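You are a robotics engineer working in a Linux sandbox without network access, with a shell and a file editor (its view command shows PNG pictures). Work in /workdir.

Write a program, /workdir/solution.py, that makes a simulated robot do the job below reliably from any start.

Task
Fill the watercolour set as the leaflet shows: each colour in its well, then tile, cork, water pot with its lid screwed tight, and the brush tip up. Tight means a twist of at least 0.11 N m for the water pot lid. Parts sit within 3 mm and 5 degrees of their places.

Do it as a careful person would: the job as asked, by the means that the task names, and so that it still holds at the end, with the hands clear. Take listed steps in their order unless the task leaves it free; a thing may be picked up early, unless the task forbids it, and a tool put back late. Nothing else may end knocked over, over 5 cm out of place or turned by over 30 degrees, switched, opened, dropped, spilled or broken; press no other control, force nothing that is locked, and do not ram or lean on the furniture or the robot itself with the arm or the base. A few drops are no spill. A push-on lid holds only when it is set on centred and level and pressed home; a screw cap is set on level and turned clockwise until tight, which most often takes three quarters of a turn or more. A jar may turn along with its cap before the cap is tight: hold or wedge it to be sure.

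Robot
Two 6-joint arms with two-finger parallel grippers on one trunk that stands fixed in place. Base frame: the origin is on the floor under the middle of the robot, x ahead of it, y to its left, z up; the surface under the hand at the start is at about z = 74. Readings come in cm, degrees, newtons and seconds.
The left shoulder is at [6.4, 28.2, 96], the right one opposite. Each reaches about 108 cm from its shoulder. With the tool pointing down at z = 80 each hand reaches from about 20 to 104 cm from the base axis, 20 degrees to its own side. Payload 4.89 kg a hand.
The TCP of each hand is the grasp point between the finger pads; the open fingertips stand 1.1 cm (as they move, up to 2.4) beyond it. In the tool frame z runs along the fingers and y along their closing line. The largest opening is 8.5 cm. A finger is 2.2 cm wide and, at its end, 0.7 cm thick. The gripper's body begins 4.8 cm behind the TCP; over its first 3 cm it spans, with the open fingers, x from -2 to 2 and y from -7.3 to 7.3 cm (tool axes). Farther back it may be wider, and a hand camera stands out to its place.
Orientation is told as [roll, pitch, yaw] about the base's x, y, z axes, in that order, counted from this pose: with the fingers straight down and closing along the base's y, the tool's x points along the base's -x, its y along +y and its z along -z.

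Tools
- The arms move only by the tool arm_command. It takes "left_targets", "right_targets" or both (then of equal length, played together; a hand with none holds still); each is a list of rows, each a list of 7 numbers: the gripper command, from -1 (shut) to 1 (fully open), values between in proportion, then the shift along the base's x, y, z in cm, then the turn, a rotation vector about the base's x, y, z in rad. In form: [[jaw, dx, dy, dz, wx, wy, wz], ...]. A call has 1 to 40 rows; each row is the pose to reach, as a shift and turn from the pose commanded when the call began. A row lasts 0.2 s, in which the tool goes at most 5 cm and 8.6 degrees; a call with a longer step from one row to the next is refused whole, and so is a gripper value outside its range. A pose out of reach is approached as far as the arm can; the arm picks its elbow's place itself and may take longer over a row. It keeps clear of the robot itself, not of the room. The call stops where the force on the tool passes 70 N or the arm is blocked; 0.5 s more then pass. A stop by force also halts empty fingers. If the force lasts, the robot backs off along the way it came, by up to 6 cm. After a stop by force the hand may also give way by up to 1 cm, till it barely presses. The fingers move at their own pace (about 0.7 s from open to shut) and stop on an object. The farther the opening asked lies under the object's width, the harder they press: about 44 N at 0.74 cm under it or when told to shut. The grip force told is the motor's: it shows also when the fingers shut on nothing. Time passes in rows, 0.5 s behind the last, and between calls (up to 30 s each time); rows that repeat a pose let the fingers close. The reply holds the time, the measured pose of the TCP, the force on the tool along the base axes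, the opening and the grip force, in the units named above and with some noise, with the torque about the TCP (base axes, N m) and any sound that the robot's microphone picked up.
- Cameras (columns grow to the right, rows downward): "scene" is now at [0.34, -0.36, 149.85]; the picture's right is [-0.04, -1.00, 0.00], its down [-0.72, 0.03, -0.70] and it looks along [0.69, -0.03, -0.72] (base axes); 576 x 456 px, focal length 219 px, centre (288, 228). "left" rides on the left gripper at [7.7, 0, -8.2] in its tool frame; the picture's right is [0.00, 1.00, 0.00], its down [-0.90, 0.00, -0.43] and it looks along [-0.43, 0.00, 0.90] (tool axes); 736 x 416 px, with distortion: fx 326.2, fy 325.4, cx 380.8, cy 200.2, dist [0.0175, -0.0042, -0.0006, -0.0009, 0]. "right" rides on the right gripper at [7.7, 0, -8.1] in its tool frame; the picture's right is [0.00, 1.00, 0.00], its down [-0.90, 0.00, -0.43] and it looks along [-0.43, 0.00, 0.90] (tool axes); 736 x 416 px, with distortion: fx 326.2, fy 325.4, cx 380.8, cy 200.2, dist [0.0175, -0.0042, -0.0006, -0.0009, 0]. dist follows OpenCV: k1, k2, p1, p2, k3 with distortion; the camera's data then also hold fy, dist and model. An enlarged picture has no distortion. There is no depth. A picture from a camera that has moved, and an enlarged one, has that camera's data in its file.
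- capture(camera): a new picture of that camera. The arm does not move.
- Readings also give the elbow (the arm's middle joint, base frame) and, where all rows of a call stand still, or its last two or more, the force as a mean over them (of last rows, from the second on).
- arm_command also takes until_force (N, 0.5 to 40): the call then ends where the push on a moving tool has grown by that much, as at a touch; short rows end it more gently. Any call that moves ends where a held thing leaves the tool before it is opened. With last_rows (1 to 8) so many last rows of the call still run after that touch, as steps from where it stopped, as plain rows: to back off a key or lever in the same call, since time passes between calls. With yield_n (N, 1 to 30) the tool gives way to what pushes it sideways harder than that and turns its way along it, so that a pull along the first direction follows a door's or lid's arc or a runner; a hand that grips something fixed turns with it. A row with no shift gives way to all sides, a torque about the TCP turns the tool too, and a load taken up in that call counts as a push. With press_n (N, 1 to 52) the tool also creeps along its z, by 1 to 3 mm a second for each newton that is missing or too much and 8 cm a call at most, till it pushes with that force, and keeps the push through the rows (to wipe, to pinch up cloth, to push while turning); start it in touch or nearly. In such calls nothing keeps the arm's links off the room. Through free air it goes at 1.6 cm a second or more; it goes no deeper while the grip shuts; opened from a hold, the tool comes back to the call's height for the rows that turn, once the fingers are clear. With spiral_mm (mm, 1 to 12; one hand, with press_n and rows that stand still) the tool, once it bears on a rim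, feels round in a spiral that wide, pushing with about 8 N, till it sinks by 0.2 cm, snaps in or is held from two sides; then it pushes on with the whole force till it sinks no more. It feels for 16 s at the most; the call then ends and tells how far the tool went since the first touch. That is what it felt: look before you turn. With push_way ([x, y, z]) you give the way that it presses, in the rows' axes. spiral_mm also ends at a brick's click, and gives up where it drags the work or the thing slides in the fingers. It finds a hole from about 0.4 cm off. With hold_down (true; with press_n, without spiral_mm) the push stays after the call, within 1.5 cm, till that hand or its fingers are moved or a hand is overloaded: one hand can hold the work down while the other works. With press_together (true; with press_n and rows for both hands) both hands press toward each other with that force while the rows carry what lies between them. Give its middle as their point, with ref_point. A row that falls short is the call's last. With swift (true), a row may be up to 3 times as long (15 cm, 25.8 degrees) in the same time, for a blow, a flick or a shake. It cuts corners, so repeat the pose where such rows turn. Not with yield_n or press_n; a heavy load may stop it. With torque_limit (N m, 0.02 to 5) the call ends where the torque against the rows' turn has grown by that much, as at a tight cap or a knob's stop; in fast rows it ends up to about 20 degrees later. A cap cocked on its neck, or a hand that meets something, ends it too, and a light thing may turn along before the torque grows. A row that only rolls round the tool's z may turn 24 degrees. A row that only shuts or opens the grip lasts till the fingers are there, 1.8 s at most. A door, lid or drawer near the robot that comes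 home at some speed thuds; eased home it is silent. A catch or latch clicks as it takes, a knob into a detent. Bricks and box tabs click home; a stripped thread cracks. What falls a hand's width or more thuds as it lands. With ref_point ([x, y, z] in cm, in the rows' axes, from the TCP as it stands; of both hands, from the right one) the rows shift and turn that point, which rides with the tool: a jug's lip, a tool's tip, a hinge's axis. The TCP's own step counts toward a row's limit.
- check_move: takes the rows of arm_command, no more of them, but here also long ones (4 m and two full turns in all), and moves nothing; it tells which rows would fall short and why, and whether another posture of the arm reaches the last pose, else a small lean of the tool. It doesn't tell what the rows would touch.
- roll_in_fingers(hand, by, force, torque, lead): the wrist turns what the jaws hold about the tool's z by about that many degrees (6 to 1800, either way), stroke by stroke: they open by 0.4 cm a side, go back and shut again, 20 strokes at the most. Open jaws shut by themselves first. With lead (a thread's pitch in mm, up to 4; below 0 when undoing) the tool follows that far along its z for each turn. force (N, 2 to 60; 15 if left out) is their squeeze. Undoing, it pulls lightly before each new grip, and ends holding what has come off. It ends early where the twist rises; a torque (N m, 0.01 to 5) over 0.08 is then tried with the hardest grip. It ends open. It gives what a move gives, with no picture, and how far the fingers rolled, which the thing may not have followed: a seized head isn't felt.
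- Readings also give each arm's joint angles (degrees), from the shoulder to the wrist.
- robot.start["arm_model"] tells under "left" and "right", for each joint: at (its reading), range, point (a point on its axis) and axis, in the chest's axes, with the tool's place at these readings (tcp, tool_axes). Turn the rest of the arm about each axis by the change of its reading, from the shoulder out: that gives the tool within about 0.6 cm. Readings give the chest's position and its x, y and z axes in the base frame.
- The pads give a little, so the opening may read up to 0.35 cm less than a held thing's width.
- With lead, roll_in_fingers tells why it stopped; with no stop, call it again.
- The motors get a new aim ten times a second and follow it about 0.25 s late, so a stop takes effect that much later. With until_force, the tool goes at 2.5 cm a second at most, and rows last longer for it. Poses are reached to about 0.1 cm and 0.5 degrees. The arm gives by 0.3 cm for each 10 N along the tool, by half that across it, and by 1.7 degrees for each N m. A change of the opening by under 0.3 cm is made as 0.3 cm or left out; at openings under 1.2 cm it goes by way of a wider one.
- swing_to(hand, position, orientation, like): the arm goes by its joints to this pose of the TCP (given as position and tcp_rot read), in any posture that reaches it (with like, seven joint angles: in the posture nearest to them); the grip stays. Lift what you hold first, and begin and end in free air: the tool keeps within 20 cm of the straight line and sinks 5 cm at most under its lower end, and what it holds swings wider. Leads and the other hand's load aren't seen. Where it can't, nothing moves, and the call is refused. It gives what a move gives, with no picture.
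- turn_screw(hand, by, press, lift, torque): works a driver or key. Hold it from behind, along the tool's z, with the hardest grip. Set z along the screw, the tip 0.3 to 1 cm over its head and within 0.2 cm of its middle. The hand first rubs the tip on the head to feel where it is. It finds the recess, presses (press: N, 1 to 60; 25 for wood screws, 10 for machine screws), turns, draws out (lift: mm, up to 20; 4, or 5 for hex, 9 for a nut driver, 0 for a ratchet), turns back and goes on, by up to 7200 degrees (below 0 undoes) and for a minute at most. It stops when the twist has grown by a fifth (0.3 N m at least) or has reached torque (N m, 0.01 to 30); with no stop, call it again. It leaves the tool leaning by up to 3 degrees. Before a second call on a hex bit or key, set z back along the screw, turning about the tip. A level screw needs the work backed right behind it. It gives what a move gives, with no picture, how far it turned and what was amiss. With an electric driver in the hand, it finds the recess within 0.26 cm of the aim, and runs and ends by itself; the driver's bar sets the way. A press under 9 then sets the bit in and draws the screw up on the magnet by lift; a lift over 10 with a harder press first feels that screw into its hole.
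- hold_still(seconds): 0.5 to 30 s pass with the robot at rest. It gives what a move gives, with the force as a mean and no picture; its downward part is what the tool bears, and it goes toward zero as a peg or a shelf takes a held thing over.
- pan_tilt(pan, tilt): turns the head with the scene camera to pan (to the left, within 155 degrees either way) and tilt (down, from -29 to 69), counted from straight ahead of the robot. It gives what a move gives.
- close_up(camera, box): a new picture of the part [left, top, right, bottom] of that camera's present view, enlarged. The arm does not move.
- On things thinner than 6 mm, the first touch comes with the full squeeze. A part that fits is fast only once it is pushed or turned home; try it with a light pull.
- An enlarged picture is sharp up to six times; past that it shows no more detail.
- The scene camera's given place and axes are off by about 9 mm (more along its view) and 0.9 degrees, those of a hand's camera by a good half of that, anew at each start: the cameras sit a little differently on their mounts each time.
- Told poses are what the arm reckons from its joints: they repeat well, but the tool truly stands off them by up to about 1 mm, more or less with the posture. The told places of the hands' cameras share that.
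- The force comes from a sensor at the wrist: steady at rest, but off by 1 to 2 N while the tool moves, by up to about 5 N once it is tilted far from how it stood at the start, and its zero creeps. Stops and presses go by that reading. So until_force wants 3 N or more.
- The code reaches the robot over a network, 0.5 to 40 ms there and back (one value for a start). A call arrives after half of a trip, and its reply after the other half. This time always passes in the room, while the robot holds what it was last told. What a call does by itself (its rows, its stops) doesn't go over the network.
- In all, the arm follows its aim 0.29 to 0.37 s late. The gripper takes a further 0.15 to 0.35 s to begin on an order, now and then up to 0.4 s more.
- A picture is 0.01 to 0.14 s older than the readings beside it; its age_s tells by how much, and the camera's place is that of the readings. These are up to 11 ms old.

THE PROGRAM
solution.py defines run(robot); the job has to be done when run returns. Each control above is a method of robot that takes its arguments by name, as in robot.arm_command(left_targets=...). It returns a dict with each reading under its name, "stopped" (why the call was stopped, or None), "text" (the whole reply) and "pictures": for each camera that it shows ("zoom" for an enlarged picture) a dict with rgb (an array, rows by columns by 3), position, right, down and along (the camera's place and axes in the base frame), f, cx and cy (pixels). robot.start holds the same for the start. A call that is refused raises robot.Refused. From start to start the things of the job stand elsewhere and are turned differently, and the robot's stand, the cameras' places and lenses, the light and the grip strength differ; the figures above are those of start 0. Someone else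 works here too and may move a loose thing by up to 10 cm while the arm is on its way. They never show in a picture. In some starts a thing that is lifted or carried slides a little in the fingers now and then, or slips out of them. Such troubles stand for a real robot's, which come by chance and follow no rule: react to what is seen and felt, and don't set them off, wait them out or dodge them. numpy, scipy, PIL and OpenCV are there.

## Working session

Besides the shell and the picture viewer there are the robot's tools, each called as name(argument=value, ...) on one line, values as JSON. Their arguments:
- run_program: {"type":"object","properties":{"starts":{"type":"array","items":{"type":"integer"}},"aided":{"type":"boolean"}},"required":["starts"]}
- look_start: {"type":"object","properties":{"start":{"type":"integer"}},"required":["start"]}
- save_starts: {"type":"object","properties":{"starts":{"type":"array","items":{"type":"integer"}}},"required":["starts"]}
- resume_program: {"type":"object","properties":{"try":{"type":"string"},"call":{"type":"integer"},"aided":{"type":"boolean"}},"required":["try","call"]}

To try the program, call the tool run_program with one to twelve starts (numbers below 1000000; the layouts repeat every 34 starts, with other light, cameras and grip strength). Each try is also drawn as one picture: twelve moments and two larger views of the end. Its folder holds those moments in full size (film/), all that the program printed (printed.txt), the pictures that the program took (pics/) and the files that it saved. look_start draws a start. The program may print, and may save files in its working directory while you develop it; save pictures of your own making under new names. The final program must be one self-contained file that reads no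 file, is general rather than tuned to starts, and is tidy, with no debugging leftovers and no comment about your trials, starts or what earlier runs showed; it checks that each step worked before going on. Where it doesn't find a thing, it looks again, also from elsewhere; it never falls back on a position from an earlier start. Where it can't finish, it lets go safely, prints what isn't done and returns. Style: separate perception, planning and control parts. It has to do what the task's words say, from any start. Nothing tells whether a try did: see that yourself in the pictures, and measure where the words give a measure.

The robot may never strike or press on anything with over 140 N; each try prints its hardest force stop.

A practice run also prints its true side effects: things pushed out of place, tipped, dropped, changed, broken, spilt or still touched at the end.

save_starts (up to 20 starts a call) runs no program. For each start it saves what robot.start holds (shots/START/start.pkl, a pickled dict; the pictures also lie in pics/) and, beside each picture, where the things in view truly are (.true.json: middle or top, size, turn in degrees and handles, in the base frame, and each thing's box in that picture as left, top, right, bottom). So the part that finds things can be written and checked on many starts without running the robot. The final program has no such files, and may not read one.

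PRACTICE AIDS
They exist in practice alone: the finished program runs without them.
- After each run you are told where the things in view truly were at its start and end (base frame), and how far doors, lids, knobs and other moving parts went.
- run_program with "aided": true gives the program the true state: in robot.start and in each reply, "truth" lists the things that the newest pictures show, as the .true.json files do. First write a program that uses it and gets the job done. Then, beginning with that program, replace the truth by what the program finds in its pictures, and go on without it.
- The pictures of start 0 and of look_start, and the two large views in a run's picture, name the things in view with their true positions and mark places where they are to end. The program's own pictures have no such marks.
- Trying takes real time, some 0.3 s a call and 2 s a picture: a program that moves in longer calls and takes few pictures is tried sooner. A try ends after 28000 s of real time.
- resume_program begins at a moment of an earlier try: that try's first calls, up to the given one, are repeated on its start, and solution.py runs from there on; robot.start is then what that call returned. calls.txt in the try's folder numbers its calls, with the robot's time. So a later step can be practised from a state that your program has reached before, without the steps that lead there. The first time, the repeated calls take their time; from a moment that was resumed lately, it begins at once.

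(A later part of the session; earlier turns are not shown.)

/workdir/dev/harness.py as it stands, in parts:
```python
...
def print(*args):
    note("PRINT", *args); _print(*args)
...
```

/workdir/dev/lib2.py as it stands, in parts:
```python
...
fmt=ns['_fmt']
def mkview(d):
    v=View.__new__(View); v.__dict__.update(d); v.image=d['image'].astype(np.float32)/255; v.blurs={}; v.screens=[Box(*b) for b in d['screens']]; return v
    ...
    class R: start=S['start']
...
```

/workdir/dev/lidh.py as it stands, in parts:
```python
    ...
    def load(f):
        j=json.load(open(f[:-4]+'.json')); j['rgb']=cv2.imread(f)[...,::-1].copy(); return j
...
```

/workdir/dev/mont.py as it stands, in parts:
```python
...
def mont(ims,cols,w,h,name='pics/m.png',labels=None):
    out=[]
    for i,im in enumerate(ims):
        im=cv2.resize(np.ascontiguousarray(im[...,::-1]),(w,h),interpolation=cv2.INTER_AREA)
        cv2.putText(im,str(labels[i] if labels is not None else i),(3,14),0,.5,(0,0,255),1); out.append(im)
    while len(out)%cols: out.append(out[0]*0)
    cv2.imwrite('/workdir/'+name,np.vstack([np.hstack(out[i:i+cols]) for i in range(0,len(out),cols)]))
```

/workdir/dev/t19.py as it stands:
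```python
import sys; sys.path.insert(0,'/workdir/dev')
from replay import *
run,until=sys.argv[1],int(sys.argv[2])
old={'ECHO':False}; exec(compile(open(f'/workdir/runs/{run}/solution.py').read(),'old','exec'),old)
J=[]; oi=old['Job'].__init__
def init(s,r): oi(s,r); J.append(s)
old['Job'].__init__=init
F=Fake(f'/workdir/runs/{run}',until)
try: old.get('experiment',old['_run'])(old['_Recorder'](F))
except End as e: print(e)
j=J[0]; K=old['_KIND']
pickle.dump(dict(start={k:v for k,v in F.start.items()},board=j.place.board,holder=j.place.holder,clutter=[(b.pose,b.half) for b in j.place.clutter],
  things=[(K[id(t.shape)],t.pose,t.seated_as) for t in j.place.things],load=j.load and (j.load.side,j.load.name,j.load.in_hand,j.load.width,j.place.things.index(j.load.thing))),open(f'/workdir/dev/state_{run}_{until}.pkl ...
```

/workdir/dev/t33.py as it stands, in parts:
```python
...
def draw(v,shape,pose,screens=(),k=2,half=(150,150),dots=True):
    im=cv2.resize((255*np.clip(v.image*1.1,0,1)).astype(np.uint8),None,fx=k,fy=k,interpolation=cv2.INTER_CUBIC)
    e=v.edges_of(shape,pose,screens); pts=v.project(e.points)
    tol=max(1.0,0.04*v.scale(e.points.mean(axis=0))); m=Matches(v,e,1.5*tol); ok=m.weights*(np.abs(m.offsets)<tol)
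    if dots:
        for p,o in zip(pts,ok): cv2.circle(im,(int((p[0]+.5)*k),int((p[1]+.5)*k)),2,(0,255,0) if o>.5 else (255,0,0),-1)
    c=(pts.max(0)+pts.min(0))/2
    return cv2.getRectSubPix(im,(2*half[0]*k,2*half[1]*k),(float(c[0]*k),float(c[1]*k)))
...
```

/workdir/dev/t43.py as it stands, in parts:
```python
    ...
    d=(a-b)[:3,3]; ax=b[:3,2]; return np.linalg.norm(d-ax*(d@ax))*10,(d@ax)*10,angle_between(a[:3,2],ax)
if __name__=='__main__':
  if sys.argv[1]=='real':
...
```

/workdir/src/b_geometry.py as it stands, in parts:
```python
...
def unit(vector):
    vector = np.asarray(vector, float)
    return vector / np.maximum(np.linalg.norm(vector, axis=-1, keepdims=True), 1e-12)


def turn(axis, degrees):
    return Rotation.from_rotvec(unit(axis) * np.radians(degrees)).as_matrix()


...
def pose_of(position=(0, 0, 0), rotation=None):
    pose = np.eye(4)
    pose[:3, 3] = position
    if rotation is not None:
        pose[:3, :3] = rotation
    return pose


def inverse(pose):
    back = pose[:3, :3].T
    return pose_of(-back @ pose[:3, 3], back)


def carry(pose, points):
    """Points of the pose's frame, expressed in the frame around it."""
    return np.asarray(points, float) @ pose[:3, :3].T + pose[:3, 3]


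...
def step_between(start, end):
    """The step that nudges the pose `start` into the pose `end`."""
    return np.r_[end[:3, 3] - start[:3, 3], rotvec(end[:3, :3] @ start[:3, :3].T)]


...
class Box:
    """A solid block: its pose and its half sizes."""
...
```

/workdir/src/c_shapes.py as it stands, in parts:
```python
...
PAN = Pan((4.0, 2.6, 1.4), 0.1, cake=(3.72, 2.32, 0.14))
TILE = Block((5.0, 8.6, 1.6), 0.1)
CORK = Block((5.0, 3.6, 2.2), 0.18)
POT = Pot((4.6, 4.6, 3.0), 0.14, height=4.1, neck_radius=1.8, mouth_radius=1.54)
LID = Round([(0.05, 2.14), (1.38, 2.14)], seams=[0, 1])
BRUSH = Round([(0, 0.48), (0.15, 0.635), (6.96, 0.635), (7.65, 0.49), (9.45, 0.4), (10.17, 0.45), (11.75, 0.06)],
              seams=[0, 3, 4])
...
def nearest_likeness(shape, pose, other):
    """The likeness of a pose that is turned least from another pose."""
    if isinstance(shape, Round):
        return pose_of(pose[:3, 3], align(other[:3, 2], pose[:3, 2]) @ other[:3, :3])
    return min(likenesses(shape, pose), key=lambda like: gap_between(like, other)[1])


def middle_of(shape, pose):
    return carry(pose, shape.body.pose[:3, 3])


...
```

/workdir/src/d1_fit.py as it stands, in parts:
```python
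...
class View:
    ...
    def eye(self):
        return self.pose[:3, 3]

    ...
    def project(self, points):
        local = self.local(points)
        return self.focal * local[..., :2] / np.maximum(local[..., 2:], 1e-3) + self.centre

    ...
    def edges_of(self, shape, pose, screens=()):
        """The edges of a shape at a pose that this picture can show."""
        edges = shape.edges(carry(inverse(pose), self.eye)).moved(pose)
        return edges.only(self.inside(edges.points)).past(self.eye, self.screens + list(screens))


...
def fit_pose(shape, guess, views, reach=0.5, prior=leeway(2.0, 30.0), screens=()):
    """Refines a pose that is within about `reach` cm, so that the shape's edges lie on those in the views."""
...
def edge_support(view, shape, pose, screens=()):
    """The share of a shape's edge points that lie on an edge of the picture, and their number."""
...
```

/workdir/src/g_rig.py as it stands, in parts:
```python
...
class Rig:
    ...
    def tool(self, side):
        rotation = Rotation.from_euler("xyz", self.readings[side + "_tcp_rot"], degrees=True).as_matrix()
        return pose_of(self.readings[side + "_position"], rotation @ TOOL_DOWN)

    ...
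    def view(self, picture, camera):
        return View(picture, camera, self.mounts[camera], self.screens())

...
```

View /workdir/pics/m.png

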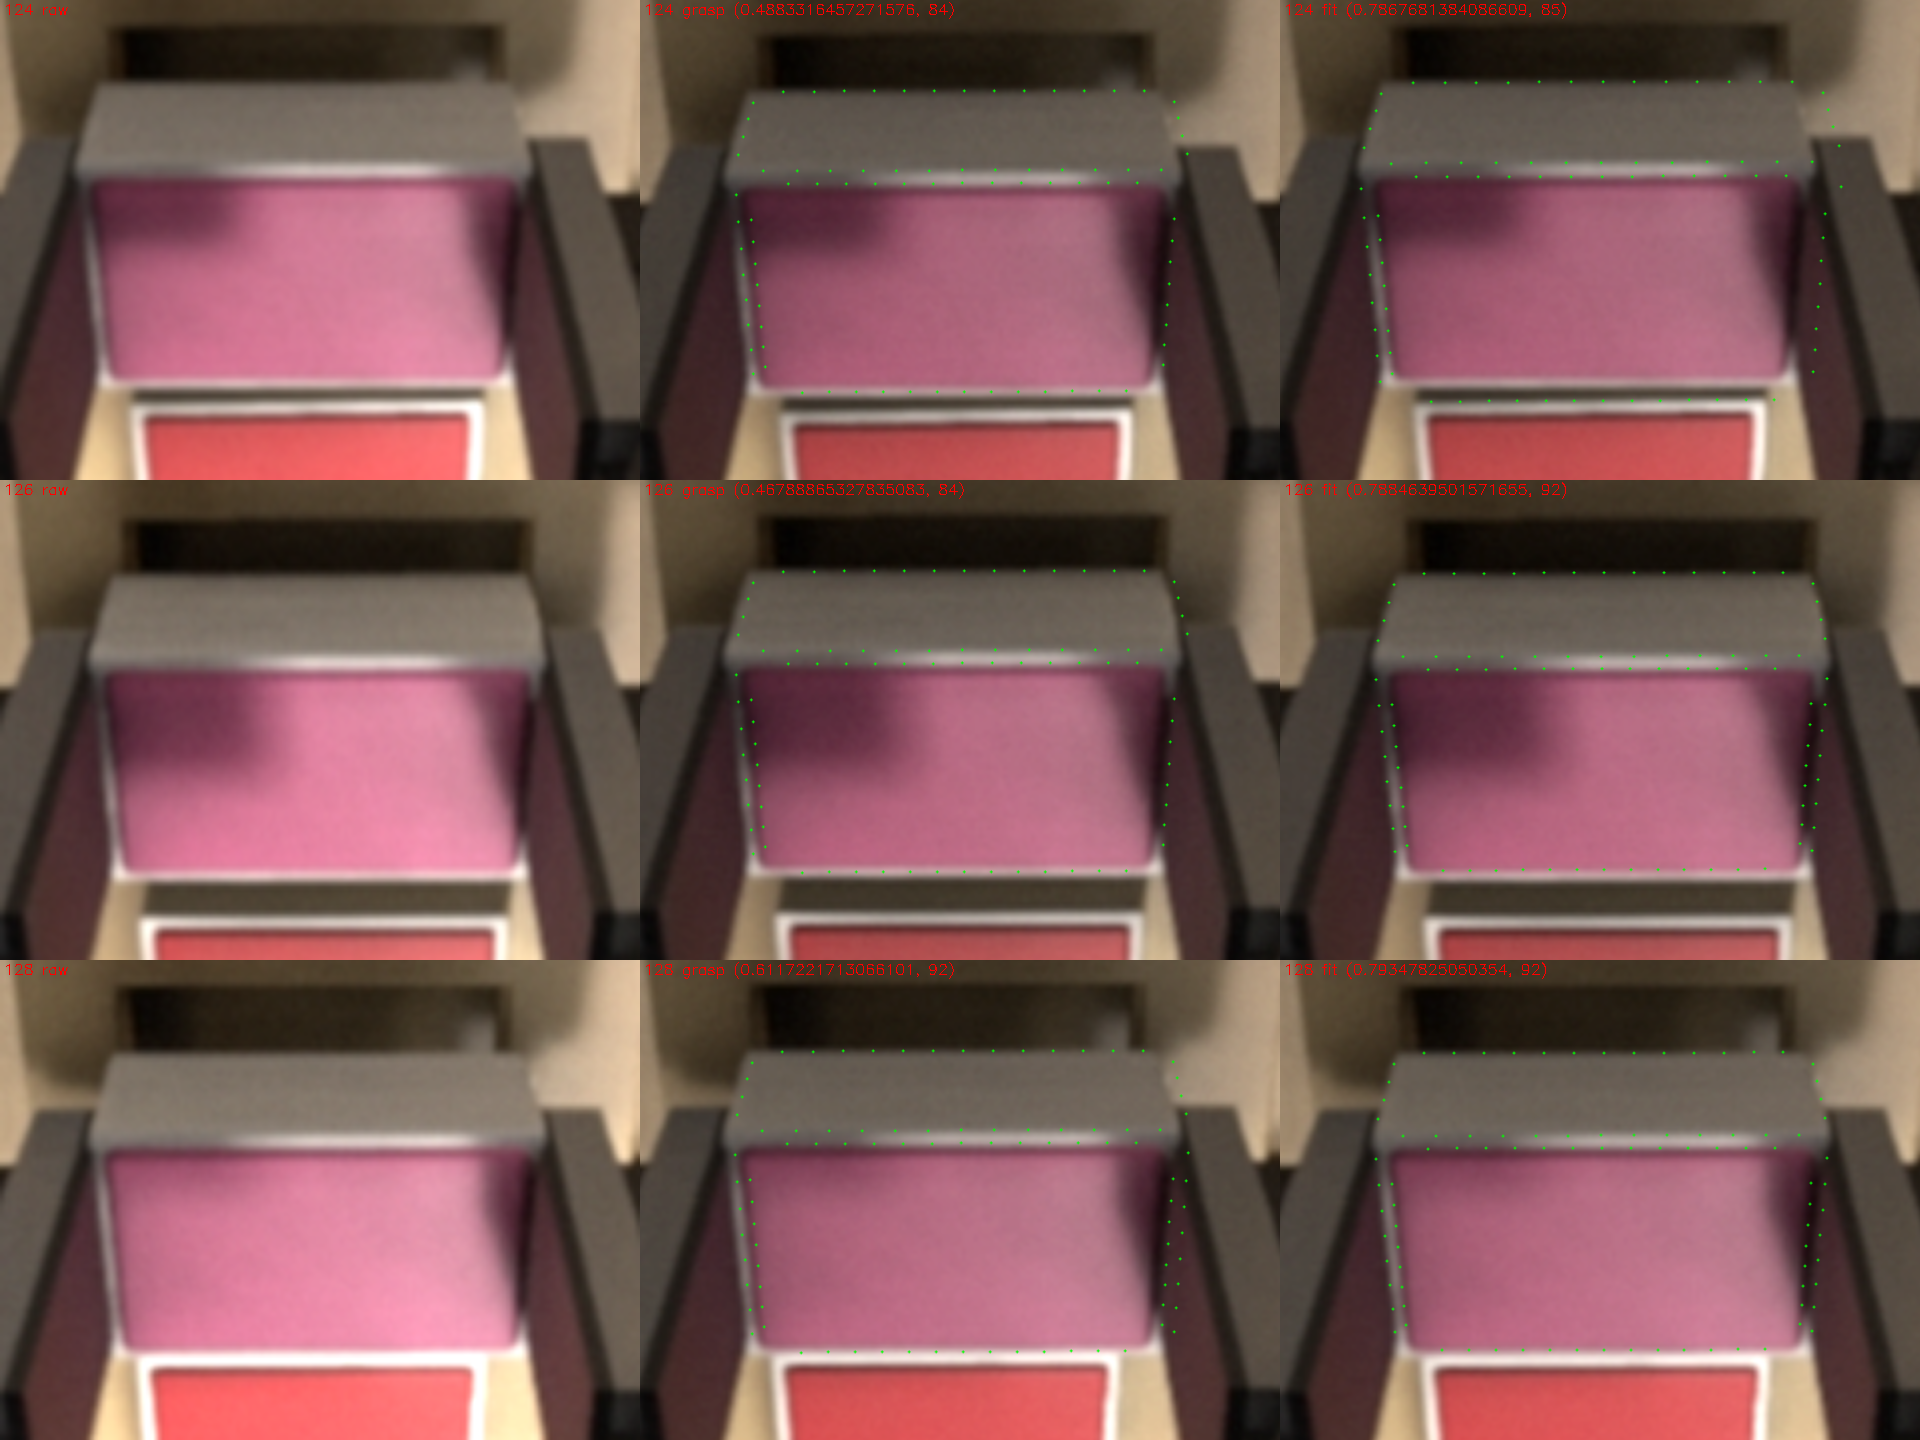

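```bash
cd /workdir && cat > dev/t46.py <<'EOF'
from lib2 import *
K=dict(pan=PAN,tile=TILE,cork=CORK,pot=POT,lid=LID,brush=BRUSH)
for f in sorted(glob.glob('/workdir/dev/held_030*.pkl')):
    D=pickle.load(open(f,'rb')); R={'left':[],'right':[]}
    for d in D:
        sh=K[d['kind']]; y=middle_of(sh,inverse(d['tool'])@d['old'])[1]
        R[d['view']['camera']].append(f"{10*y:+.1f}/{int(d['support']*100)}")
    print(f[-8:-4]); [print('   ',k,*v) for k,v in R.items()]
EOF
cd dev && python3 t46.py
```

```text
3002
    left -0.4/72 +0.1/67 -0.4/99 -0.3/88
    right +0.7/91 +0.6/79 +0.7/84 +0.7/81 +0.5/84 +0.7/77 +0.7/82 +0.7/85 +0.7/81 +0.7/91 +0.7/79 +0.7/78 +0.7/75 +0.6/83 +0.3/72 +0.4/74 +0.6/84
3009
    left +0.4/75 +0.3/98 +0.3/96 +0.4/74
    right -0.4/82 -0.4/84 -0.5/80 -0.5/88 -0.5/89 -0.4/82 -0.4/86 -0.4/68 -0.4/86 -0.4/77 -0.5/78 -0.5/78 -0.7/72 -0.7/95 -0.7/95
3011
    left +0.1/85 +0.1/80 +0.1/80 +0.1/90 +0.1/94
    right -0.8/76 -0.8/83 -0.8/79 +0.5/78 -0.9/78 -0.9/79 -0.8/74 -0.8/85 -0.9/78 -0.8/67 -0.9/96 -0.9/81 -0.8/69 -0.8/69 -0.9/82 -0.9/82
3012
    left +0.2/68 +0.3/95 +0.1/77
    right -0.7/87 -0.7/89 -0.7/88 -0.6/90 -0.7/97 -0.7/80 -0.7/81 -0.6/78 -0.7/97 -0.7/90 -0.6/97 -0.7/97 -0.7/87 -0.7/92 -0.8/81 -0.6/82 -0.6/69 -0.6/81
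3013
    left -0.6/85 -0.6/95 -0.6/86
    right +0.6/82 +0.6/80 +0.5/72 +0.5/84 +0.6/85 +0.5/69 +0.6/84 +0.5/79 +0.6/78 +0.6/83 +0.5/76 +0.6/84 +0.3/66 +0.4/69
3014
    left -0.2/73 -0.2/77 -0.2/96 -0.2/90
    right -0.4/83 -0.4/78 -0.5/81 -0.5/82 -0.4/70 -0.4/77 -0.4/78 -0.4/84 -0.5/77 -0.4/73 -0.5/79 -0.7/76 -0.6/77 -0.5/83
3015
    left +0.0/83 +0.0/47 +0.1/63 +0.1/93 +0.0/73
    right -0.4/91 -0.4/77 -0.4/84 -0.4/82 -0.5/81 -0.5/84 -0.4/73 -0.4/89 -0.4/84 -0.5/88 -0.5/78 -0.5/83 -0.4/83 -0.4/80
3016
    left -0.5/78 -0.6/93 -0.5/89
    right +0.1/85 +0.1/84 +0.1/76 +0.1/89 +0.1/85 +0.1/82 +0.0/96 -0.8/95 +0.1/88 +0.1/85 +0.1/88 +0.1/89 +0.1/83 +0.0/82 +0.0/83 +0.1/80 -0.1/81 +0.1/85
3017
    left +0.3/56 +0.4/76 -0.3/51 +0.5/95
    right -0.5/84 -0.4/79 -0.4/79 -0.5/84 -0.5/83 -0.5/77 -0.5/86 -0.4/89 -0.4/78 -0.4/79 -0.4/84 -0.5/74 -0.4/91 -0.5/78 -0.4/62 -0.3/71
3018
    left +0.5/71 +0.6/77 +0.5/87 +0.6/70 +0.6/94 +0.6/95 +0.6/89
    right -0.9/85 -0.9/73 -0.9/86 -0.9/80 -0.9/73 -0.8/84 -0.9/79 -1.0/64 -0.9/81 -0.9/85 -0.9/86 -1.0/84
3019
    left +0.7/64 +0.8/79 +0.8/95
    right -0.7/83 -0.6/78 -0.6/83 -0.6/86 -0.7/79 -0.6/87 -0.7/81 -0.6/87 -0.6/86 -0.7/84 -0.8/72 -0.6/89 -0.7/85 -0.2/67 -0.6/78
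3020
    left +0.1/82 +0.1/73 +0.2/84 +0.1/98 +0.2/99 +0.2/92 +0.2/93
    right +0.5/91 +0.5/79 +0.5/91 +0.5/84 +0.4/82 +0.5/87 +0.5/92 +0.5/85 +0.4/81 +0.4/87 -0.1/68 +0.5/81
```

```bash
cd /workdir && cat > dev/t47.py <<'EOF'
from lib2 import *
import time
K=dict(pan=PAN,tile=TILE,cork=CORK,pot=POT,lid=LID,brush=BRUSH)
def variant(ys):
  def fit_in_hand(shape, tool, in_hand, pads, view, screens):
    pivot = tool @ pose_of(pads)
    leans, play = ((0, 2.5, -2.5), 1.0) if shape is BRUSH else ((0,), 0.5)
    def fitted(shift, pitch, lean, reach, spreads):
        rotation = turn(Y, pitch) @ turn(np.cross(Y, in_hand[:3, 2]), lean)
        guess = pivot @ pose_of(shift, rotation) @ inverse(pivot) @ tool @ in_hand
        change = np.kron(np.eye(2), tool[:3, :3].T)
        change[:3, 3:] = tool[:3, :3].T @ np.cross(np.eye(3), (pivot - guess)[:3, 3]).T
        change /= np.r_[spreads[0], 0.06, spreads[1], np.radians([spreads[3], spreads[2], spreads[3]])][:, None]
        return fit_pose(shape, guess, [view], reach, change.T @ change, screens)
    steady = max((fitted(y*Y, 0, 0, 0.13, (0.1, 0.03, 0.4, 0.5)) for y in ys),key=lambda f:f.support)
    if steady.support > 0.85:
        return steady
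    slides = [(0, 0)] + [turn(Z, angle + 120 * length)[:2, 0] * length for length in (0.25, 0.5) for angle in range(0, 360, 60)]
    others = [(0.0, fitted((x,0, z), 0, lean, 0.2, (0.25, 0.25, 4.0, play))) for x, z in slides for lean in leans]
    if max(steady.support, *(fit.support for _, fit in others)) < 0.62:
        others += [(0.1, fitted((x,0, z), pitch, 0, 0.35, (0.4, 0.4, 8.0, play))) for x, z, pitch in itertools.product((0, -0.7, 0.7), (0, 0.7), (0, -12, 12, -25, 25))]
    outline = view.edges_of(shape, steady.pose, screens).points
    def merit(option):
        penalty, fit = option
        motion = nearest_likeness(shape, fit.pose, steady.pose) @ inverse(steady.pose)
        pixels = np.abs(view.project(carry(motion, outline)) - view.project(outline)).max(initial=0)
        return fit.support - penalty - (0.12 if pixels > 4 else 0.25)
    best = max(others, key=merit)
    return best[1] if merit(best) > steady.support else steady
  return fit_in_hand
old,three=variant((0,)),variant((0,.07,-.07))
def centred(sh,p,y): q=p.copy(); q[1,3]+=y-middle_of(sh,p)[1]; return q
def load(part):
    for f in sorted(glob.glob('/workdir/dev/held_030*.pkl'))[part::2]:
        D=pickle.load(open(f,'rb'))
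        off={s:np.median([middle_of(K[d['kind']],inverse(d['tool'])@d['old'])[1] for d in D if d['view']['camera']==s]) for s in ('left','right')}
        for d in D:
            sh=K[d['kind']]
            if abs(middle_of(sh,d['in_hand'])[1])<1e-6: yield d,sh,off[d['view']['camera']]
if __name__=='__main__':
  rng=np.random.default_rng(int(sys.argv[2])); R=[]
  for d,sh,off in load(int(sys.argv[2])):
    if sh is BRUSH: continue
    v=mkview(d['view']); sc=[Box(*b) for b in d['screens']]; back=inverse(d['tool'])
    ref=three(sh,d['tool'],centred(sh,d['in_hand'],off),d['pads'],v,sc); true=nearest_likeness(sh,back@ref.pose,d['in_hand'])
    prior=d['in_hand']
    if sys.argv[1]=='slide':
        s=unit(rng.normal(size=3)*(1,0,1))*rng.uniform(.15,.5); P=pose_of(d['pads'])
        prior=P@pose_of(s,turn(Y,rng.uniform(-3,3)))@inverse(P)@true
    row=[]
    for f,y in ((old,0),(three,0),(old,off),(three,off)):
        r=f(sh,d['tool'],centred(sh,prior,y),d['pads'],v,sc); e=step_between(true,nearest_likeness(sh,back@r.pose,true))
        row.append((10*abs(e[0]),10*abs(e[1]),10*abs(e[2]),np.degrees(np.linalg.norm(e[3:])),r.support))
    R.append(row)
    if sys.argv[1]=='real' and (np.array(row)[:,:4].max(0)>(.8,.6,1.5,1.5)).any(): print(d['run'][-4:],d['call'],d['kind'],np.round(row,1).tolist(),fmt(step_between(d['in_hand'],true)))
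  pickle.dump(R,open(f'/tmp/t47_{sys.argv[1]}_{sys.argv[2]}.pkl','wb'))
EOF
cd dev && export OMP_NUM_THREADS=1 OPENBLAS_NUM_THREADS=1 && time (python3 t47.py real 0 & python3 t47.py real 1; wait) && time (python3 t47.py slide 0 & python3 t47.py slide 1; wait); python3 - <<'EOF'
import pickle,numpy as np
for m in ('real','slide'):
    R=np.array(sum((pickle.load(open(f'/tmp/t47_{m}_{i}.pkl','rb')) for i in (0,1)),[]))
    print(m,len(R))
    for k,n in enumerate(('old','three','learnt','both')):
        e=R[:,k]; print('  ',n,'x>1:',(e[:,0]>1).sum(),'x>2:',(e[:,0]>2).sum(),'y>.5:',(e[:,1]>.5).sum(),'z>2:',(e[:,2]>2).sum(),'deg>3:',(e[:,3]>3).sum(),'support',e[:,4].mean().round(3),e[:,4].min().round(2))
EOF
```

```text
3016 213 pan [[4.7, 0.6, 7.1, 0.7, 1.0], [0.0, 0.0, 0.0, 0.0, 1.0], [4.7, 0.6, 7.0, 0.9, 1.0], [0.0, 0.0, 0.0, 0.0, 1.0]] [-3.1 -0.2 3.1mm -0.1 1.3 0.1d]
3011 286 lid [[3.3, 0.4, 3.3, 1.6, 0.7], [0.6, 1.1, 0.1, 0.2, 0.5], [0.0, 0.1, 0.0, 0.0, 0.6], [0.0, 0.0, 0.0, 0.0, 0.7]] [1.0 -1.3 0.2mm -0.2 0.2 -0.0d]
3017 260 tile [[2.6, 0.0, 2.7, 0.4, 0.5], [2.6, 0.0, 2.7, 0.4, 0.5], [0.0, 0.0, 0.0, 0.0, 0.5], [0.0, 0.0, 0.0, 0.0, 0.5]] [1.1 -0.2 -4.7mm 0.2 -0.7 -0.0d]
3019 300 lid [[1.0, 0.7, 0.6, 1.7, 0.7], [0.0, 0.0, 0.0, 0.0, 0.7], [0.0, 0.0, 0.0, 0.0, 0.7], [0.0, 0.0, 0.0, 0.0, 0.7]] [-0.1 -1.0 -0.0mm -0.3 -0.0 0.0d]
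real 204
   old x>1: 4 x>2: 3 y>.5: 3 z>2: 3 deg>3: 0 support 0.822 0.48
   three x>1: 1 x>2: 1 y>.5: 1 z>2: 1 deg>3: 0 support 0.825 0.49
   learnt x>1: 1 x>2: 1 y>.5: 1 z>2: 1 deg>3: 0 support 0.823 0.46
   both x>1: 0 x>2: 0 y>.5: 0 z>2: 0 deg>3: 0 support 0.827 0.46
slide 204
   old x>1: 19 x>2: 5 y>.5: 2 z>2: 9 deg>3: 2 support 0.821 0.53
   three x>1: 20 x>2: 4 y>.5: 2 z>2: 11 deg>3: 1 support 0.82 0.48
   learnt x>1: 21 x>2: 5 y>.5: 2 z>2: 8 deg>3: 3 support 0.822 0.54
   both x>1: 21 x>2: 5 y>.5: 2 z>2: 11 deg>3: 2 support 0.822 0.49
real	1m29.758s
user	2m28.926s
sys	0m0.460s

real	1m55.594s
user	3m17.706s
sys	0m0.353s
```

```bash
cd /workdir/dev && cat > t48.py <<'EOF'
from t47 import *
ims=[];lab=[]
for d,sh,off in list(load(0))+list(load(1)):
    if (d['run'][-4:],d['call']) in (('3011',124),('3016',213),('3017',260),('3011',286)):
        v=mkview(d['view']); sc=[Box(*b) for b in d['screens']]; back=inverse(d['tool'])
        half=(80,60) if sh is PAN else (160,120); k=4 if sh is PAN else 2
        for nm,p in (('grasp+off',d['tool']@centred(sh,d['in_hand'],off)),('old',old(sh,d['tool'],d['in_hand'],d['pads'],v,sc).pose),('both',three(sh,d['tool'],centred(sh,d['in_hand'],off),d['pads'],v,sc).pose)):
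            ims.append(draw(v,sh,p,sc,k=k,half=half)); lab.append(f"{d['run'][-4:]} {d['call']} {nm} {edge_support(v,sh,p,sc)[0]:.2f} {fmt(step_between(d['in_hand'],back@p))}"); print(lab[-1])
mont(ims,3,640,480,labels=lab)
EOF
python3 t48.py; cd ..; grep -v "  text" runs/030_start3016/notes.txt | grep -E "^2(0[5-9]|1|2[0-2])" | cut -c1-160;  grep -v "  text" runs/030_start3017/notes.txt | grep -E "^2(5[3-9]|6)" | cut -c1-160; grep -v "  text" runs/030_start3011/notes.txt | grep -E "^2(8|9[0-3])" | cut -c1-160
```

```text
3011 124 grasp+off 0.64 [0.0 -0.8 0.0mm 0.0 0.0 0.0d]
3011 124 old 0.79 [3.2 0.5 -5.6mm 0.0 -1.5 -0.1d]
3011 124 both 0.79 [3.0 0.4 -5.3mm 0.1 -1.6 -0.0d]
3011 286 grasp+off 0.19 [0.0 -0.8 0.0mm 0.0 0.0 0.0d]
3011 286 old 0.69 [-2.2 -0.9 3.5mm 0.2 -1.4 0.0d]
3011 286 both 0.67 [1.0 -1.3 0.2mm -0.2 0.2 0.0d]
3017 260 grasp+off 0.19 [-0.0 0.3 -0.0mm 0.0 0.0 -0.0d]
3017 260 old 0.51 [-1.5 -0.3 -2.0mm 0.3 -1.0 0.3d]
3017 260 both 0.46 [1.1 -0.2 -4.7mm 0.2 -0.7 -0.0d]
3016 213 grasp+off 0.67 [0.0 0.1 0.0mm -0.0 0.0 -0.0d]
3016 213 old 0.96 [1.7 -0.8 -4.0mm 0.0 2.0 -0.0d]
3016 213 both 0.96 [-3.1 -0.2 3.1mm -0.1 1.3 0.1d]
206: inspect pan(56.16,-20.97,74.88 h180 t180) [0.93 0.92] pan(56.20,-20.99,74.77 h-180 t178)
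206: colours [[8 beige] [8 black]]
206: transfer green right 109.72 5.80 4.00 <56.1,-19.6,76.6 h-92 z[0.02, -0.78, -0.63]> [0.00 1.00 0.00] [-0.00 -0.00 -0.00]
208: last look [0.86 0.90 0.74] 0.87 [0.1 -0.3 0.7mm -0.2 -0.1 0.1d]
210: gripped 4.05 4.00 36.60 [-0.2 -0.2 0.1mm -0.3 -0.2 -0.1d]
211: stop <55.4,-17.0,75.2 h90 z[1.0, 0.0, 0.0]>
213: in hand [0.96] [1.7 -0.8 -4.0mm 0.0 2.0 -0.0d]
220: inspect pan(55.99,-17.02,75.52 h90 t90) [0.77 0.70] pan(56.39,-16.92,75.24 h92 t90)
220: colours [[5 black] [5 green]]
220: transfer green right 13.30 5.80 4.00 <58.2,-16.9,76.6 h-178 z[-0.62, -0.02, -0.78]> [0.00 0.00 1.00] [0.00 0.00 0.00]
222: last look [0.76 0.71 0.66] 0.71 [0.1 0.0 -0.0mm 0.0 -0.0 0.2d]
253: inspect tile(99.17,7.88,75.78 h-177 t15) [0.94 0.83] tile(99.77,7.99,75.35 h-177 t14)
253: colours [[8 beige] [8 black]]
253: transfer tile left 18.14 8.52 5.00 <99.4,9.2,77.3 h132 z[0.19, -0.58, -0.79]> [0.00 0.00 1.00] [0.00 0.00 0.52]
255: last look [0.93 0.79 0.50] 0.79 [-0.8 -0.5 0.4mm 0.2 0.4 0.4d]
257: gripped 5.13 5.00 40.90 [0.3 0.3 3.4mm -0.3 -0.2 -0.0d]
258: stop <81.0,6.0,74.8 h-90 z[0.0, 0.0, 1.0]>
260: in hand [0.51] [-1.5 -0.3 -2.0mm 0.3 -1.0 0.3d]
267: inspect tile(81.09,5.96,76.00 h-90 t1) [0.96 0.94] tile(81.58,5.93,75.74 h-92 t0)
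267: colours [[8 beige] [8 black]]
267: transfer tile left 2.92 6.80 5.00 <81.6,5.9,77.5 h178 z[0.0, -0.0, -1.0]> None [0.00 0.00 0.00]
269: last look [0.91 0.94 0.98] 0.98 [0.0 -0.0 -0.0mm 0.2 0.1 -0.0d]
280: last look [0.92 0.83 0.96] 0.92 [0.2 0.0 -0.1mm 0.3 0.2 0.2d]
282: gripped 4.28 4.28 40.10 [0.1 -0.0 -0.5mm -0.1 0.0 0.3d]
286: in hand [0.69] [-2.2 -0.9 3.5mm 0.2 -1.4 0.0d]
286: holder [0.83] [-0.0 0.2 -0.2mm -0.1 -0.1 -0.0d]
286: pot [0.86] [0.2 -0.1 0.0mm 0.0 -0.0 0.0d]
288: in hand [0.69] [0.0 0.0 -0.0mm 0.2 -0.0 0.0d]
288: holder [0.82] [0.0 -0.1 0.2mm -0.1 -0.1 0.0d]
288: pot [0.81] [0.1 -0.0 -0.0mm -0.0 -0.0 0.1d]
289: down [0.00 0.30 1.30] [0.3 0.4 7.6mm 0.1 -0.0 -0.2d]
290: spiral {} [1.20 1.30 6.80] [0.2 0.3 7.4mm 0.3 -0.1 -0.2d]
291: spiral {'spiral_mm': 3.0} [7.30 1.20 3.70] [-2.3 0.8 2.1mm -0.0 -0.9 3.6d]
292: stroke <68.7,-18.6,82.4 h-156 z[-0.01, -0.01, -1.0]> [4.40 0.00 2.90] -0.01
293: stroke <68.8,-18.5,82.2 h89 z[0.01, 0.02, -1.0]> [-1.10 -1.60 3.10] 0.01
```

View /workdir/pics/m.png

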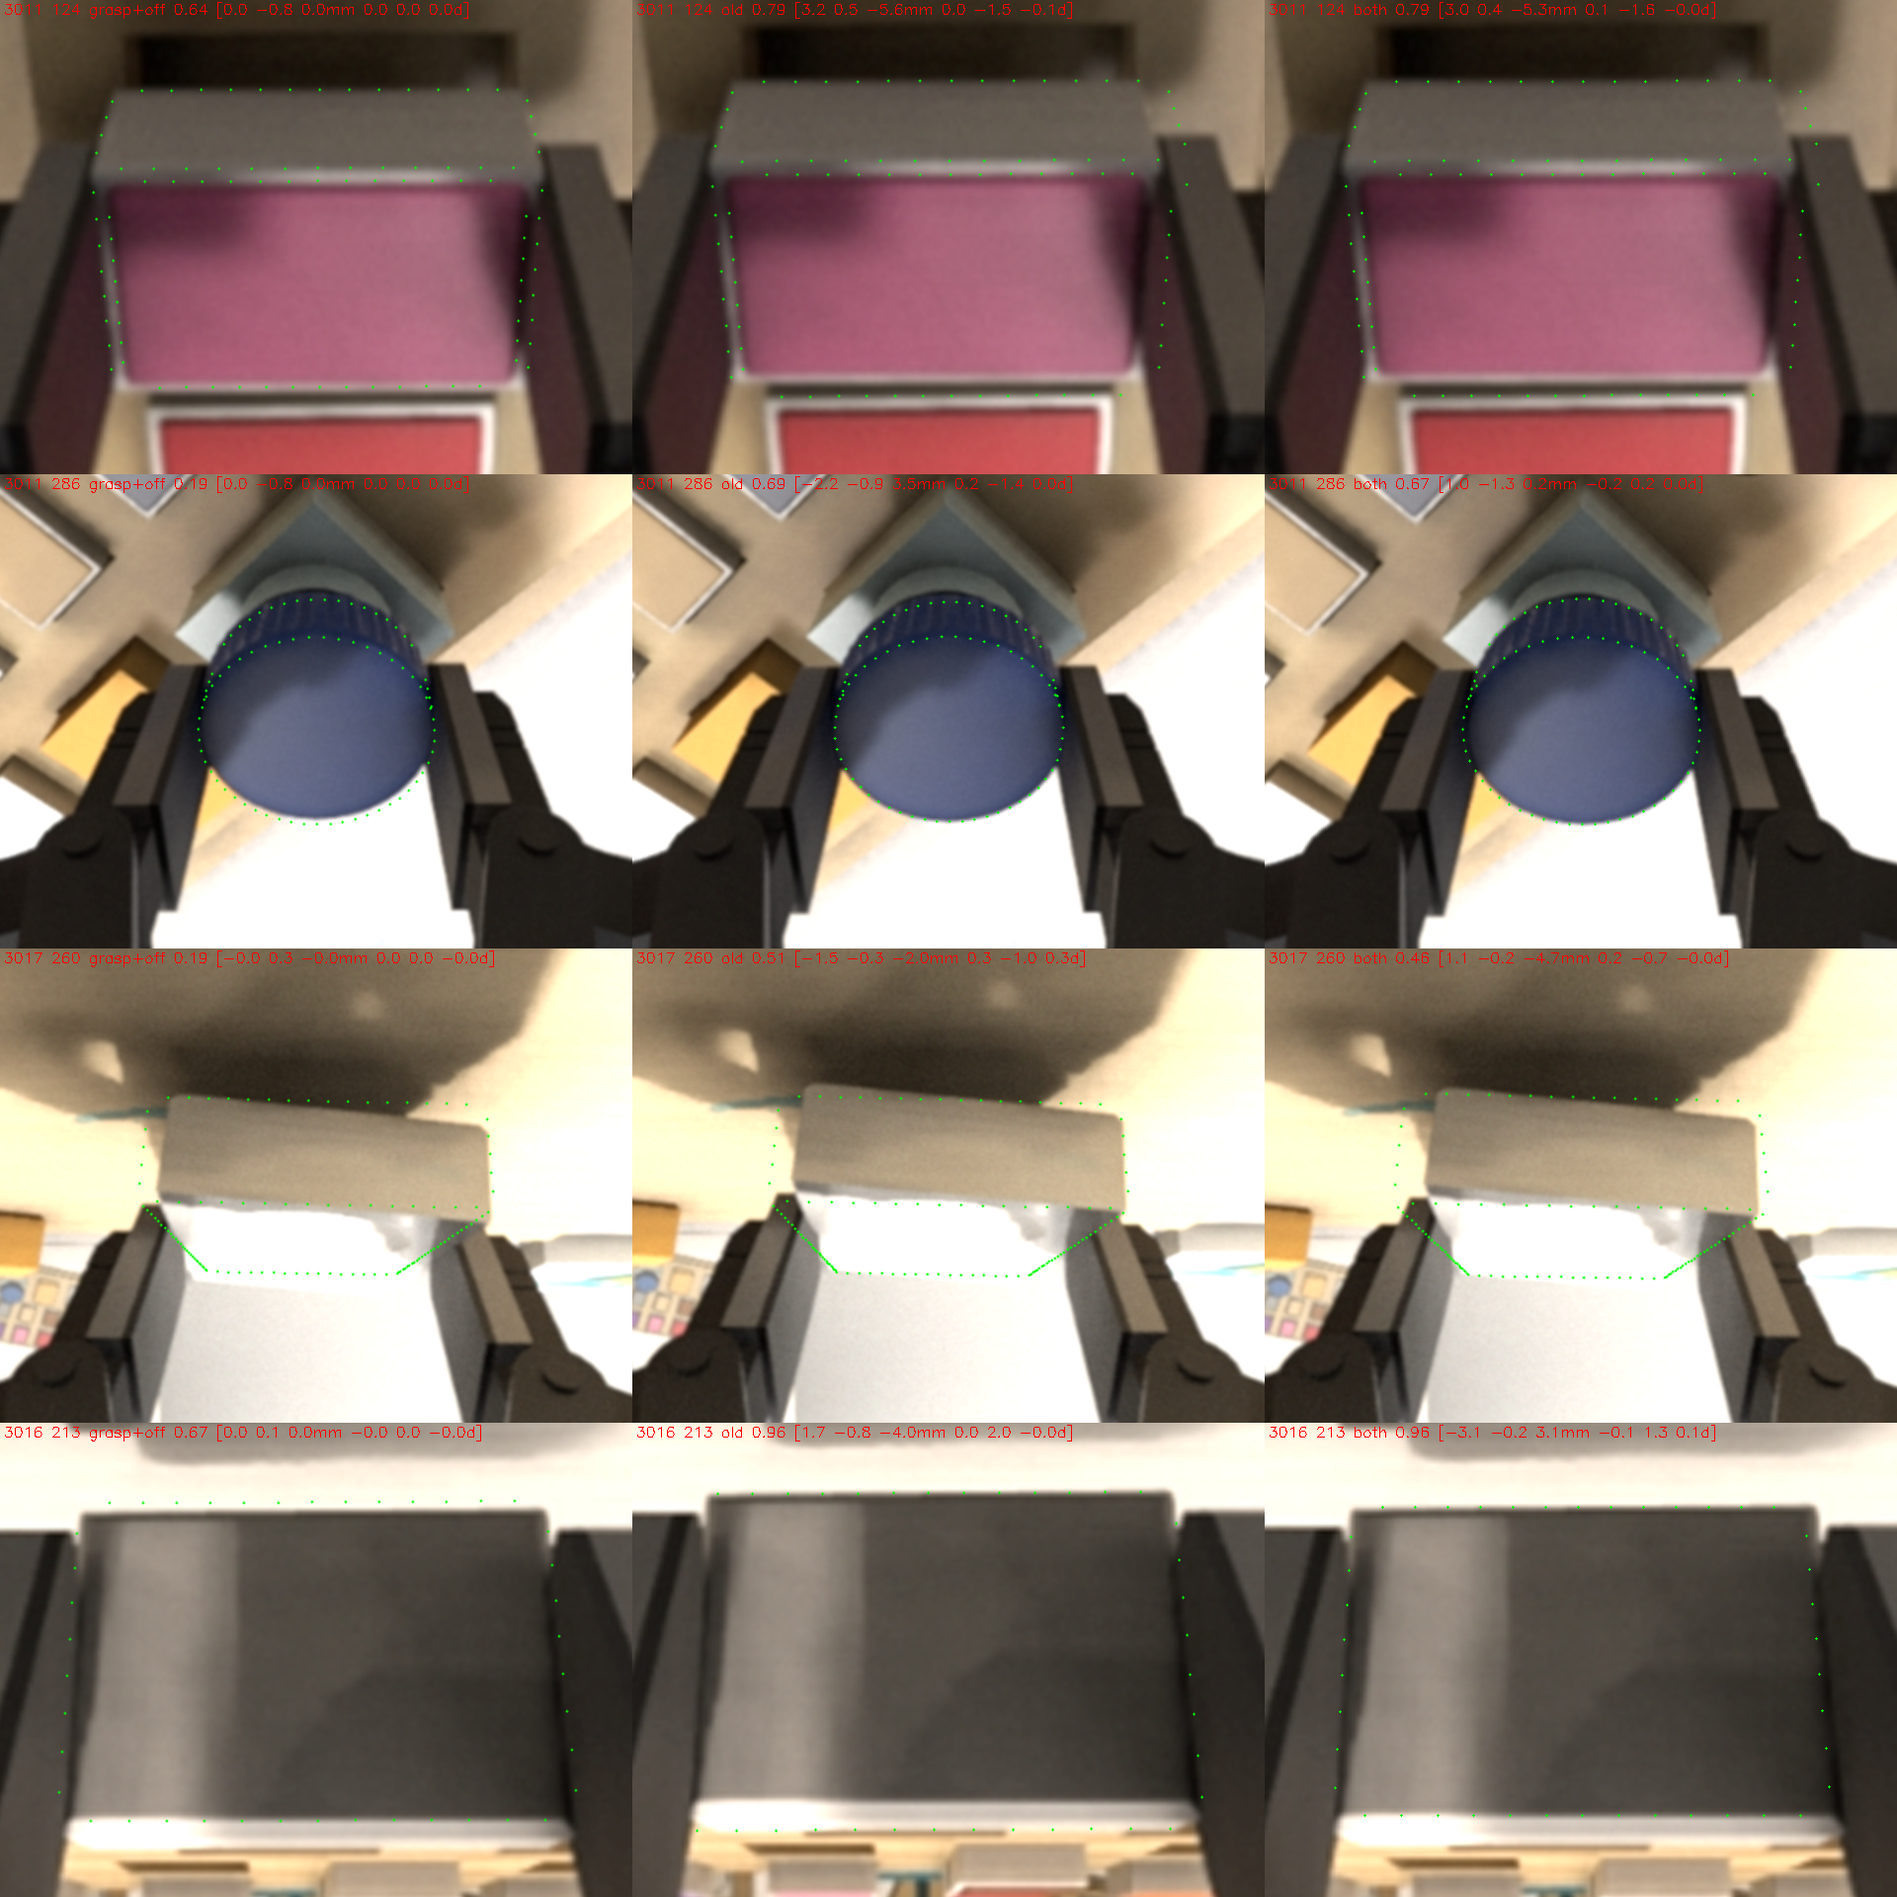

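```bash
cd /workdir/dev && cat > t49.py <<'EOF'
from t47 import *
def variant2(sway,pen=0,tol=.03):
  def fit_in_hand(shape, tool, in_hand, pads, view, screens):
    pivot = tool @ pose_of(pads)
    leans, play = ((0, 2.5, -2.5), 1.0) if shape is BRUSH else ((0,), 0.5)
    def fitted(x,z, pitch, lean, reach, spreads):
        rotation = turn(Y, pitch) @ turn(np.cross(Y, in_hand[:3, 2]), lean)
        guess = pivot @ pose_of((x,0,z), rotation) @ inverse(pivot) @ tool @ in_hand
        change = np.kron(np.eye(2), tool[:3, :3].T)
        change[:3, 3:] = tool[:3, :3].T @ np.cross(np.eye(3), (pivot - guess)[:3, 3]).T
        change /= np.r_[spreads[0], sway, spreads[1], np.radians([spreads[3], spreads[2], spreads[3]])][:, None]
        return fit_pose(shape, guess, [view], reach, change.T @ change, screens)
    steady = fitted(0,0, 0, 0, 0.13, (0.1, 0.03, 0.4, 0.5))
    if steady.support > 0.85:
        return steady
    slides = [(0, 0)] + [turn(Z, angle + 120 * length)[:2, 0] * length for length in (0.25, 0.5) for angle in range(0, 360, 60)]
    others = [(0.0, fitted(x, z, 0, lean, 0.2, (0.25, 0.25, 4.0, play))) for x, z in slides for lean in leans]
    if max(steady.support, *(fit.support for _, fit in others)) < 0.62:
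        others += [(0.1, fitted(x, z, pitch, 0, 0.35, (0.4, 0.4, 8.0, play))) for x, z, pitch in itertools.product((0, -0.7, 0.7), (0, 0.7), (0, -12, 12, -25, 25))]
    outline = view.edges_of(shape, steady.pose, screens).points
    def merit(option):
        penalty, fit = option
        motion = nearest_likeness(shape, fit.pose, steady.pose) @ inverse(steady.pose)
        pixels = np.abs(view.project(carry(motion, outline)) - view.project(outline)).max(initial=0)
        dy=abs(middle_of(shape,inverse(tool)@fit.pose)[1]-middle_of(shape,in_hand)[1])
        return fit.support - penalty - (0.12 if pixels > 4 else 0.25) - pen*max(0,dy-tol)
    best = max(others, key=merit)
    return best[1] if merit(best) > steady.support else steady
  return fit_in_hand
V={'old':(old,0),'pin.01':(variant2(.01),1),'pin.004':(variant2(.004),1),'pen':(variant2(.06,4),1)}
if __name__=='__main__':
  rng=np.random.default_rng(int(sys.argv[2])); R=[]
  for d,sh,off in load(int(sys.argv[2])):
    if sh is BRUSH or (d['run'][-4:],d['call'])==('3017',260): continue
    v=mkview(d['view']); sc=[Box(*b) for b in d['screens']]; back=inverse(d['tool'])
    ref=V['pen'][0](sh,d['tool'],centred(sh,d['in_hand'],off),d['pads'],v,sc); true=nearest_likeness(sh,back@ref.pose,d['in_hand'])
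    prior=d['in_hand']
    if sys.argv[1]=='slide':
        s=unit(rng.normal(size=3)*(1,0,1))*rng.uniform(.15,.5); P=pose_of(d['pads'])
        prior=P@pose_of(s,turn(Y,rng.uniform(-3,3)))@inverse(P)@true
    row=[]
    for f,y in V.values():
        r=f(sh,d['tool'],centred(sh,prior,y*off),d['pads'],v,sc); e=step_between(true,nearest_likeness(sh,back@r.pose,true))
        row.append((10*abs(e[0]),10*abs(e[1]),10*abs(e[2]),np.degrees(np.linalg.norm(e[3:])),r.support,sh is LID))
    R.append(row)
    if sys.argv[1]=='real' and (np.array(row)[:,:4].max(0)>(.8,.6,1.5,1.5)).any(): print(d['run'][-4:],d['call'],d['kind'],np.round(np.array(row)[:,:5],1).tolist(),fmt(step_between(d['in_hand'],true)))
  pickle.dump(R,open(f'/tmp/t49_{sys.argv[1]}_{sys.argv[2]}.pkl','wb'))
EOF
export OMP_NUM_THREADS=1 OPENBLAS_NUM_THREADS=1; (python3 t49.py real 0 & python3 t49.py real 1; wait); (python3 t49.py slide 0 & python3 t49.py slide 1; wait); cat > t49s.py <<'EOF'
import pickle,numpy as np,sys
for m in ('real','slide'):
  R=np.array(sum((pickle.load(open(f'/tmp/t49_{m}_{i}.pkl','rb')) for i in (0,1)),[]))
  for lid in (0,1):
    S=R[R[:,0,5]==lid]; print(m,'lid' if lid else 'blocks',len(S))
    for k in range(S.shape[1]):
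        e=S[:,k]; print('  ',k,'x>1:',(e[:,0]>1).sum(),'x>2:',(e[:,0]>2).sum(),'y>.5:',(e[:,1]>.5).sum(),'z>2:',(e[:,2]>2).sum(),'deg>3:',(e[:,3]>3).sum(),'support',e[:,4].mean().round(3),e[:,4].min().round(2))
EOF
python3 t49s.py
```

```text
3016 213 pan [[4.7, 0.6, 7.1, 0.7, 1.0], [0.1, 0.2, 0.1, 0.3, 1.0], [2.4, 0.3, 3.9, 2.5, 0.9], [0.0, 0.0, 0.0, 0.0, 1.0]] [-3.1 -0.2 3.1mm -0.1 1.3 0.1d]
3020 320 lid [[0.0, 0.0, 0.0, 0.0, 0.7], [0.6, 0.6, 1.8, 1.3, 0.9], [0.4, 0.6, 1.5, 1.5, 0.9], [0.0, 0.0, 0.0, 0.0, 0.7]] [-0.4 -0.1 -0.0mm 0.0 -0.2 0.0d]
3011 124 pan [[3.3, 1.3, 5.6, 1.7, 0.8], [0.0, 0.0, 0.1, 0.0, 0.6], [0.1, 0.1, 0.1, 0.0, 0.6], [0.0, 0.0, 0.0, 0.0, 0.6]] [-0.1 -0.8 0.0mm -0.0 0.2 -0.1d]
3011 286 lid [[3.3, 0.4, 3.3, 1.7, 0.7], [0.3, 0.3, 0.1, 0.5, 0.6], [0.3, 0.4, 0.1, 0.5, 0.6], [0.0, 0.0, 0.0, 0.0, 0.6]] [1.1 -1.2 0.2mm -0.3 0.2 -0.0d]
3019 300 lid [[1.0, 0.7, 0.6, 1.7, 0.7], [0.1, 0.3, 0.0, 0.3, 0.6], [0.1, 0.3, 0.1, 0.4, 0.6], [0.0, 0.0, 0.0, 0.0, 0.7]] [-0.1 -1.0 -0.0mm -0.3 -0.0 0.0d]
real blocks 191
   0 x>1: 2 x>2: 2 y>.5: 2 z>2: 2 deg>3: 0 support 0.829 0.48
   1 x>1: 0 x>2: 0 y>.5: 0 z>2: 0 deg>3: 0 support 0.827 0.48
   2 x>1: 1 x>2: 1 y>.5: 0 z>2: 1 deg>3: 0 support 0.827 0.48
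   3 x>1: 0 x>2: 0 y>.5: 0 z>2: 0 deg>3: 0 support 0.829 0.48
real lid 12
   0 x>1: 2 x>2: 1 y>.5: 1 z>2: 1 deg>3: 0 support 0.73 0.63
   1 x>1: 0 x>2: 0 y>.5: 1 z>2: 0 deg>3: 0 support 0.741 0.6
   2 x>1: 0 x>2: 0 y>.5: 1 z>2: 0 deg>3: 0 support 0.75 0.61
   3 x>1: 0 x>2: 0 y>.5: 0 z>2: 0 deg>3: 0 support 0.744 0.64
slide blocks 191
   0 x>1: 19 x>2: 4 y>.5: 3 z>2: 10 deg>3: 2 support 0.823 0.53
   1 x>1: 19 x>2: 1 y>.5: 0 z>2: 10 deg>3: 3 support 0.827 0.49
   2 x>1: 21 x>2: 1 y>.5: 0 z>2: 12 deg>3: 3 support 0.822 0.49
   3 x>1: 20 x>2: 4 y>.5: 2 z>2: 8 deg>3: 2 support 0.825 0.54
slide lid 12
   0 x>1: 2 x>2: 1 y>.5: 1 z>2: 1 deg>3: 0 support 0.777 0.67
   1 x>1: 2 x>2: 0 y>.5: 1 z>2: 0 deg>3: 1 support 0.793 0.62
   2 x>1: 2 x>2: 0 y>.5: 1 z>2: 0 deg>3: 1 support 0.795 0.6
   3 x>1: 2 x>2: 0 y>.5: 0 z>2: 1 deg>3: 0 support 0.775 0.6
```

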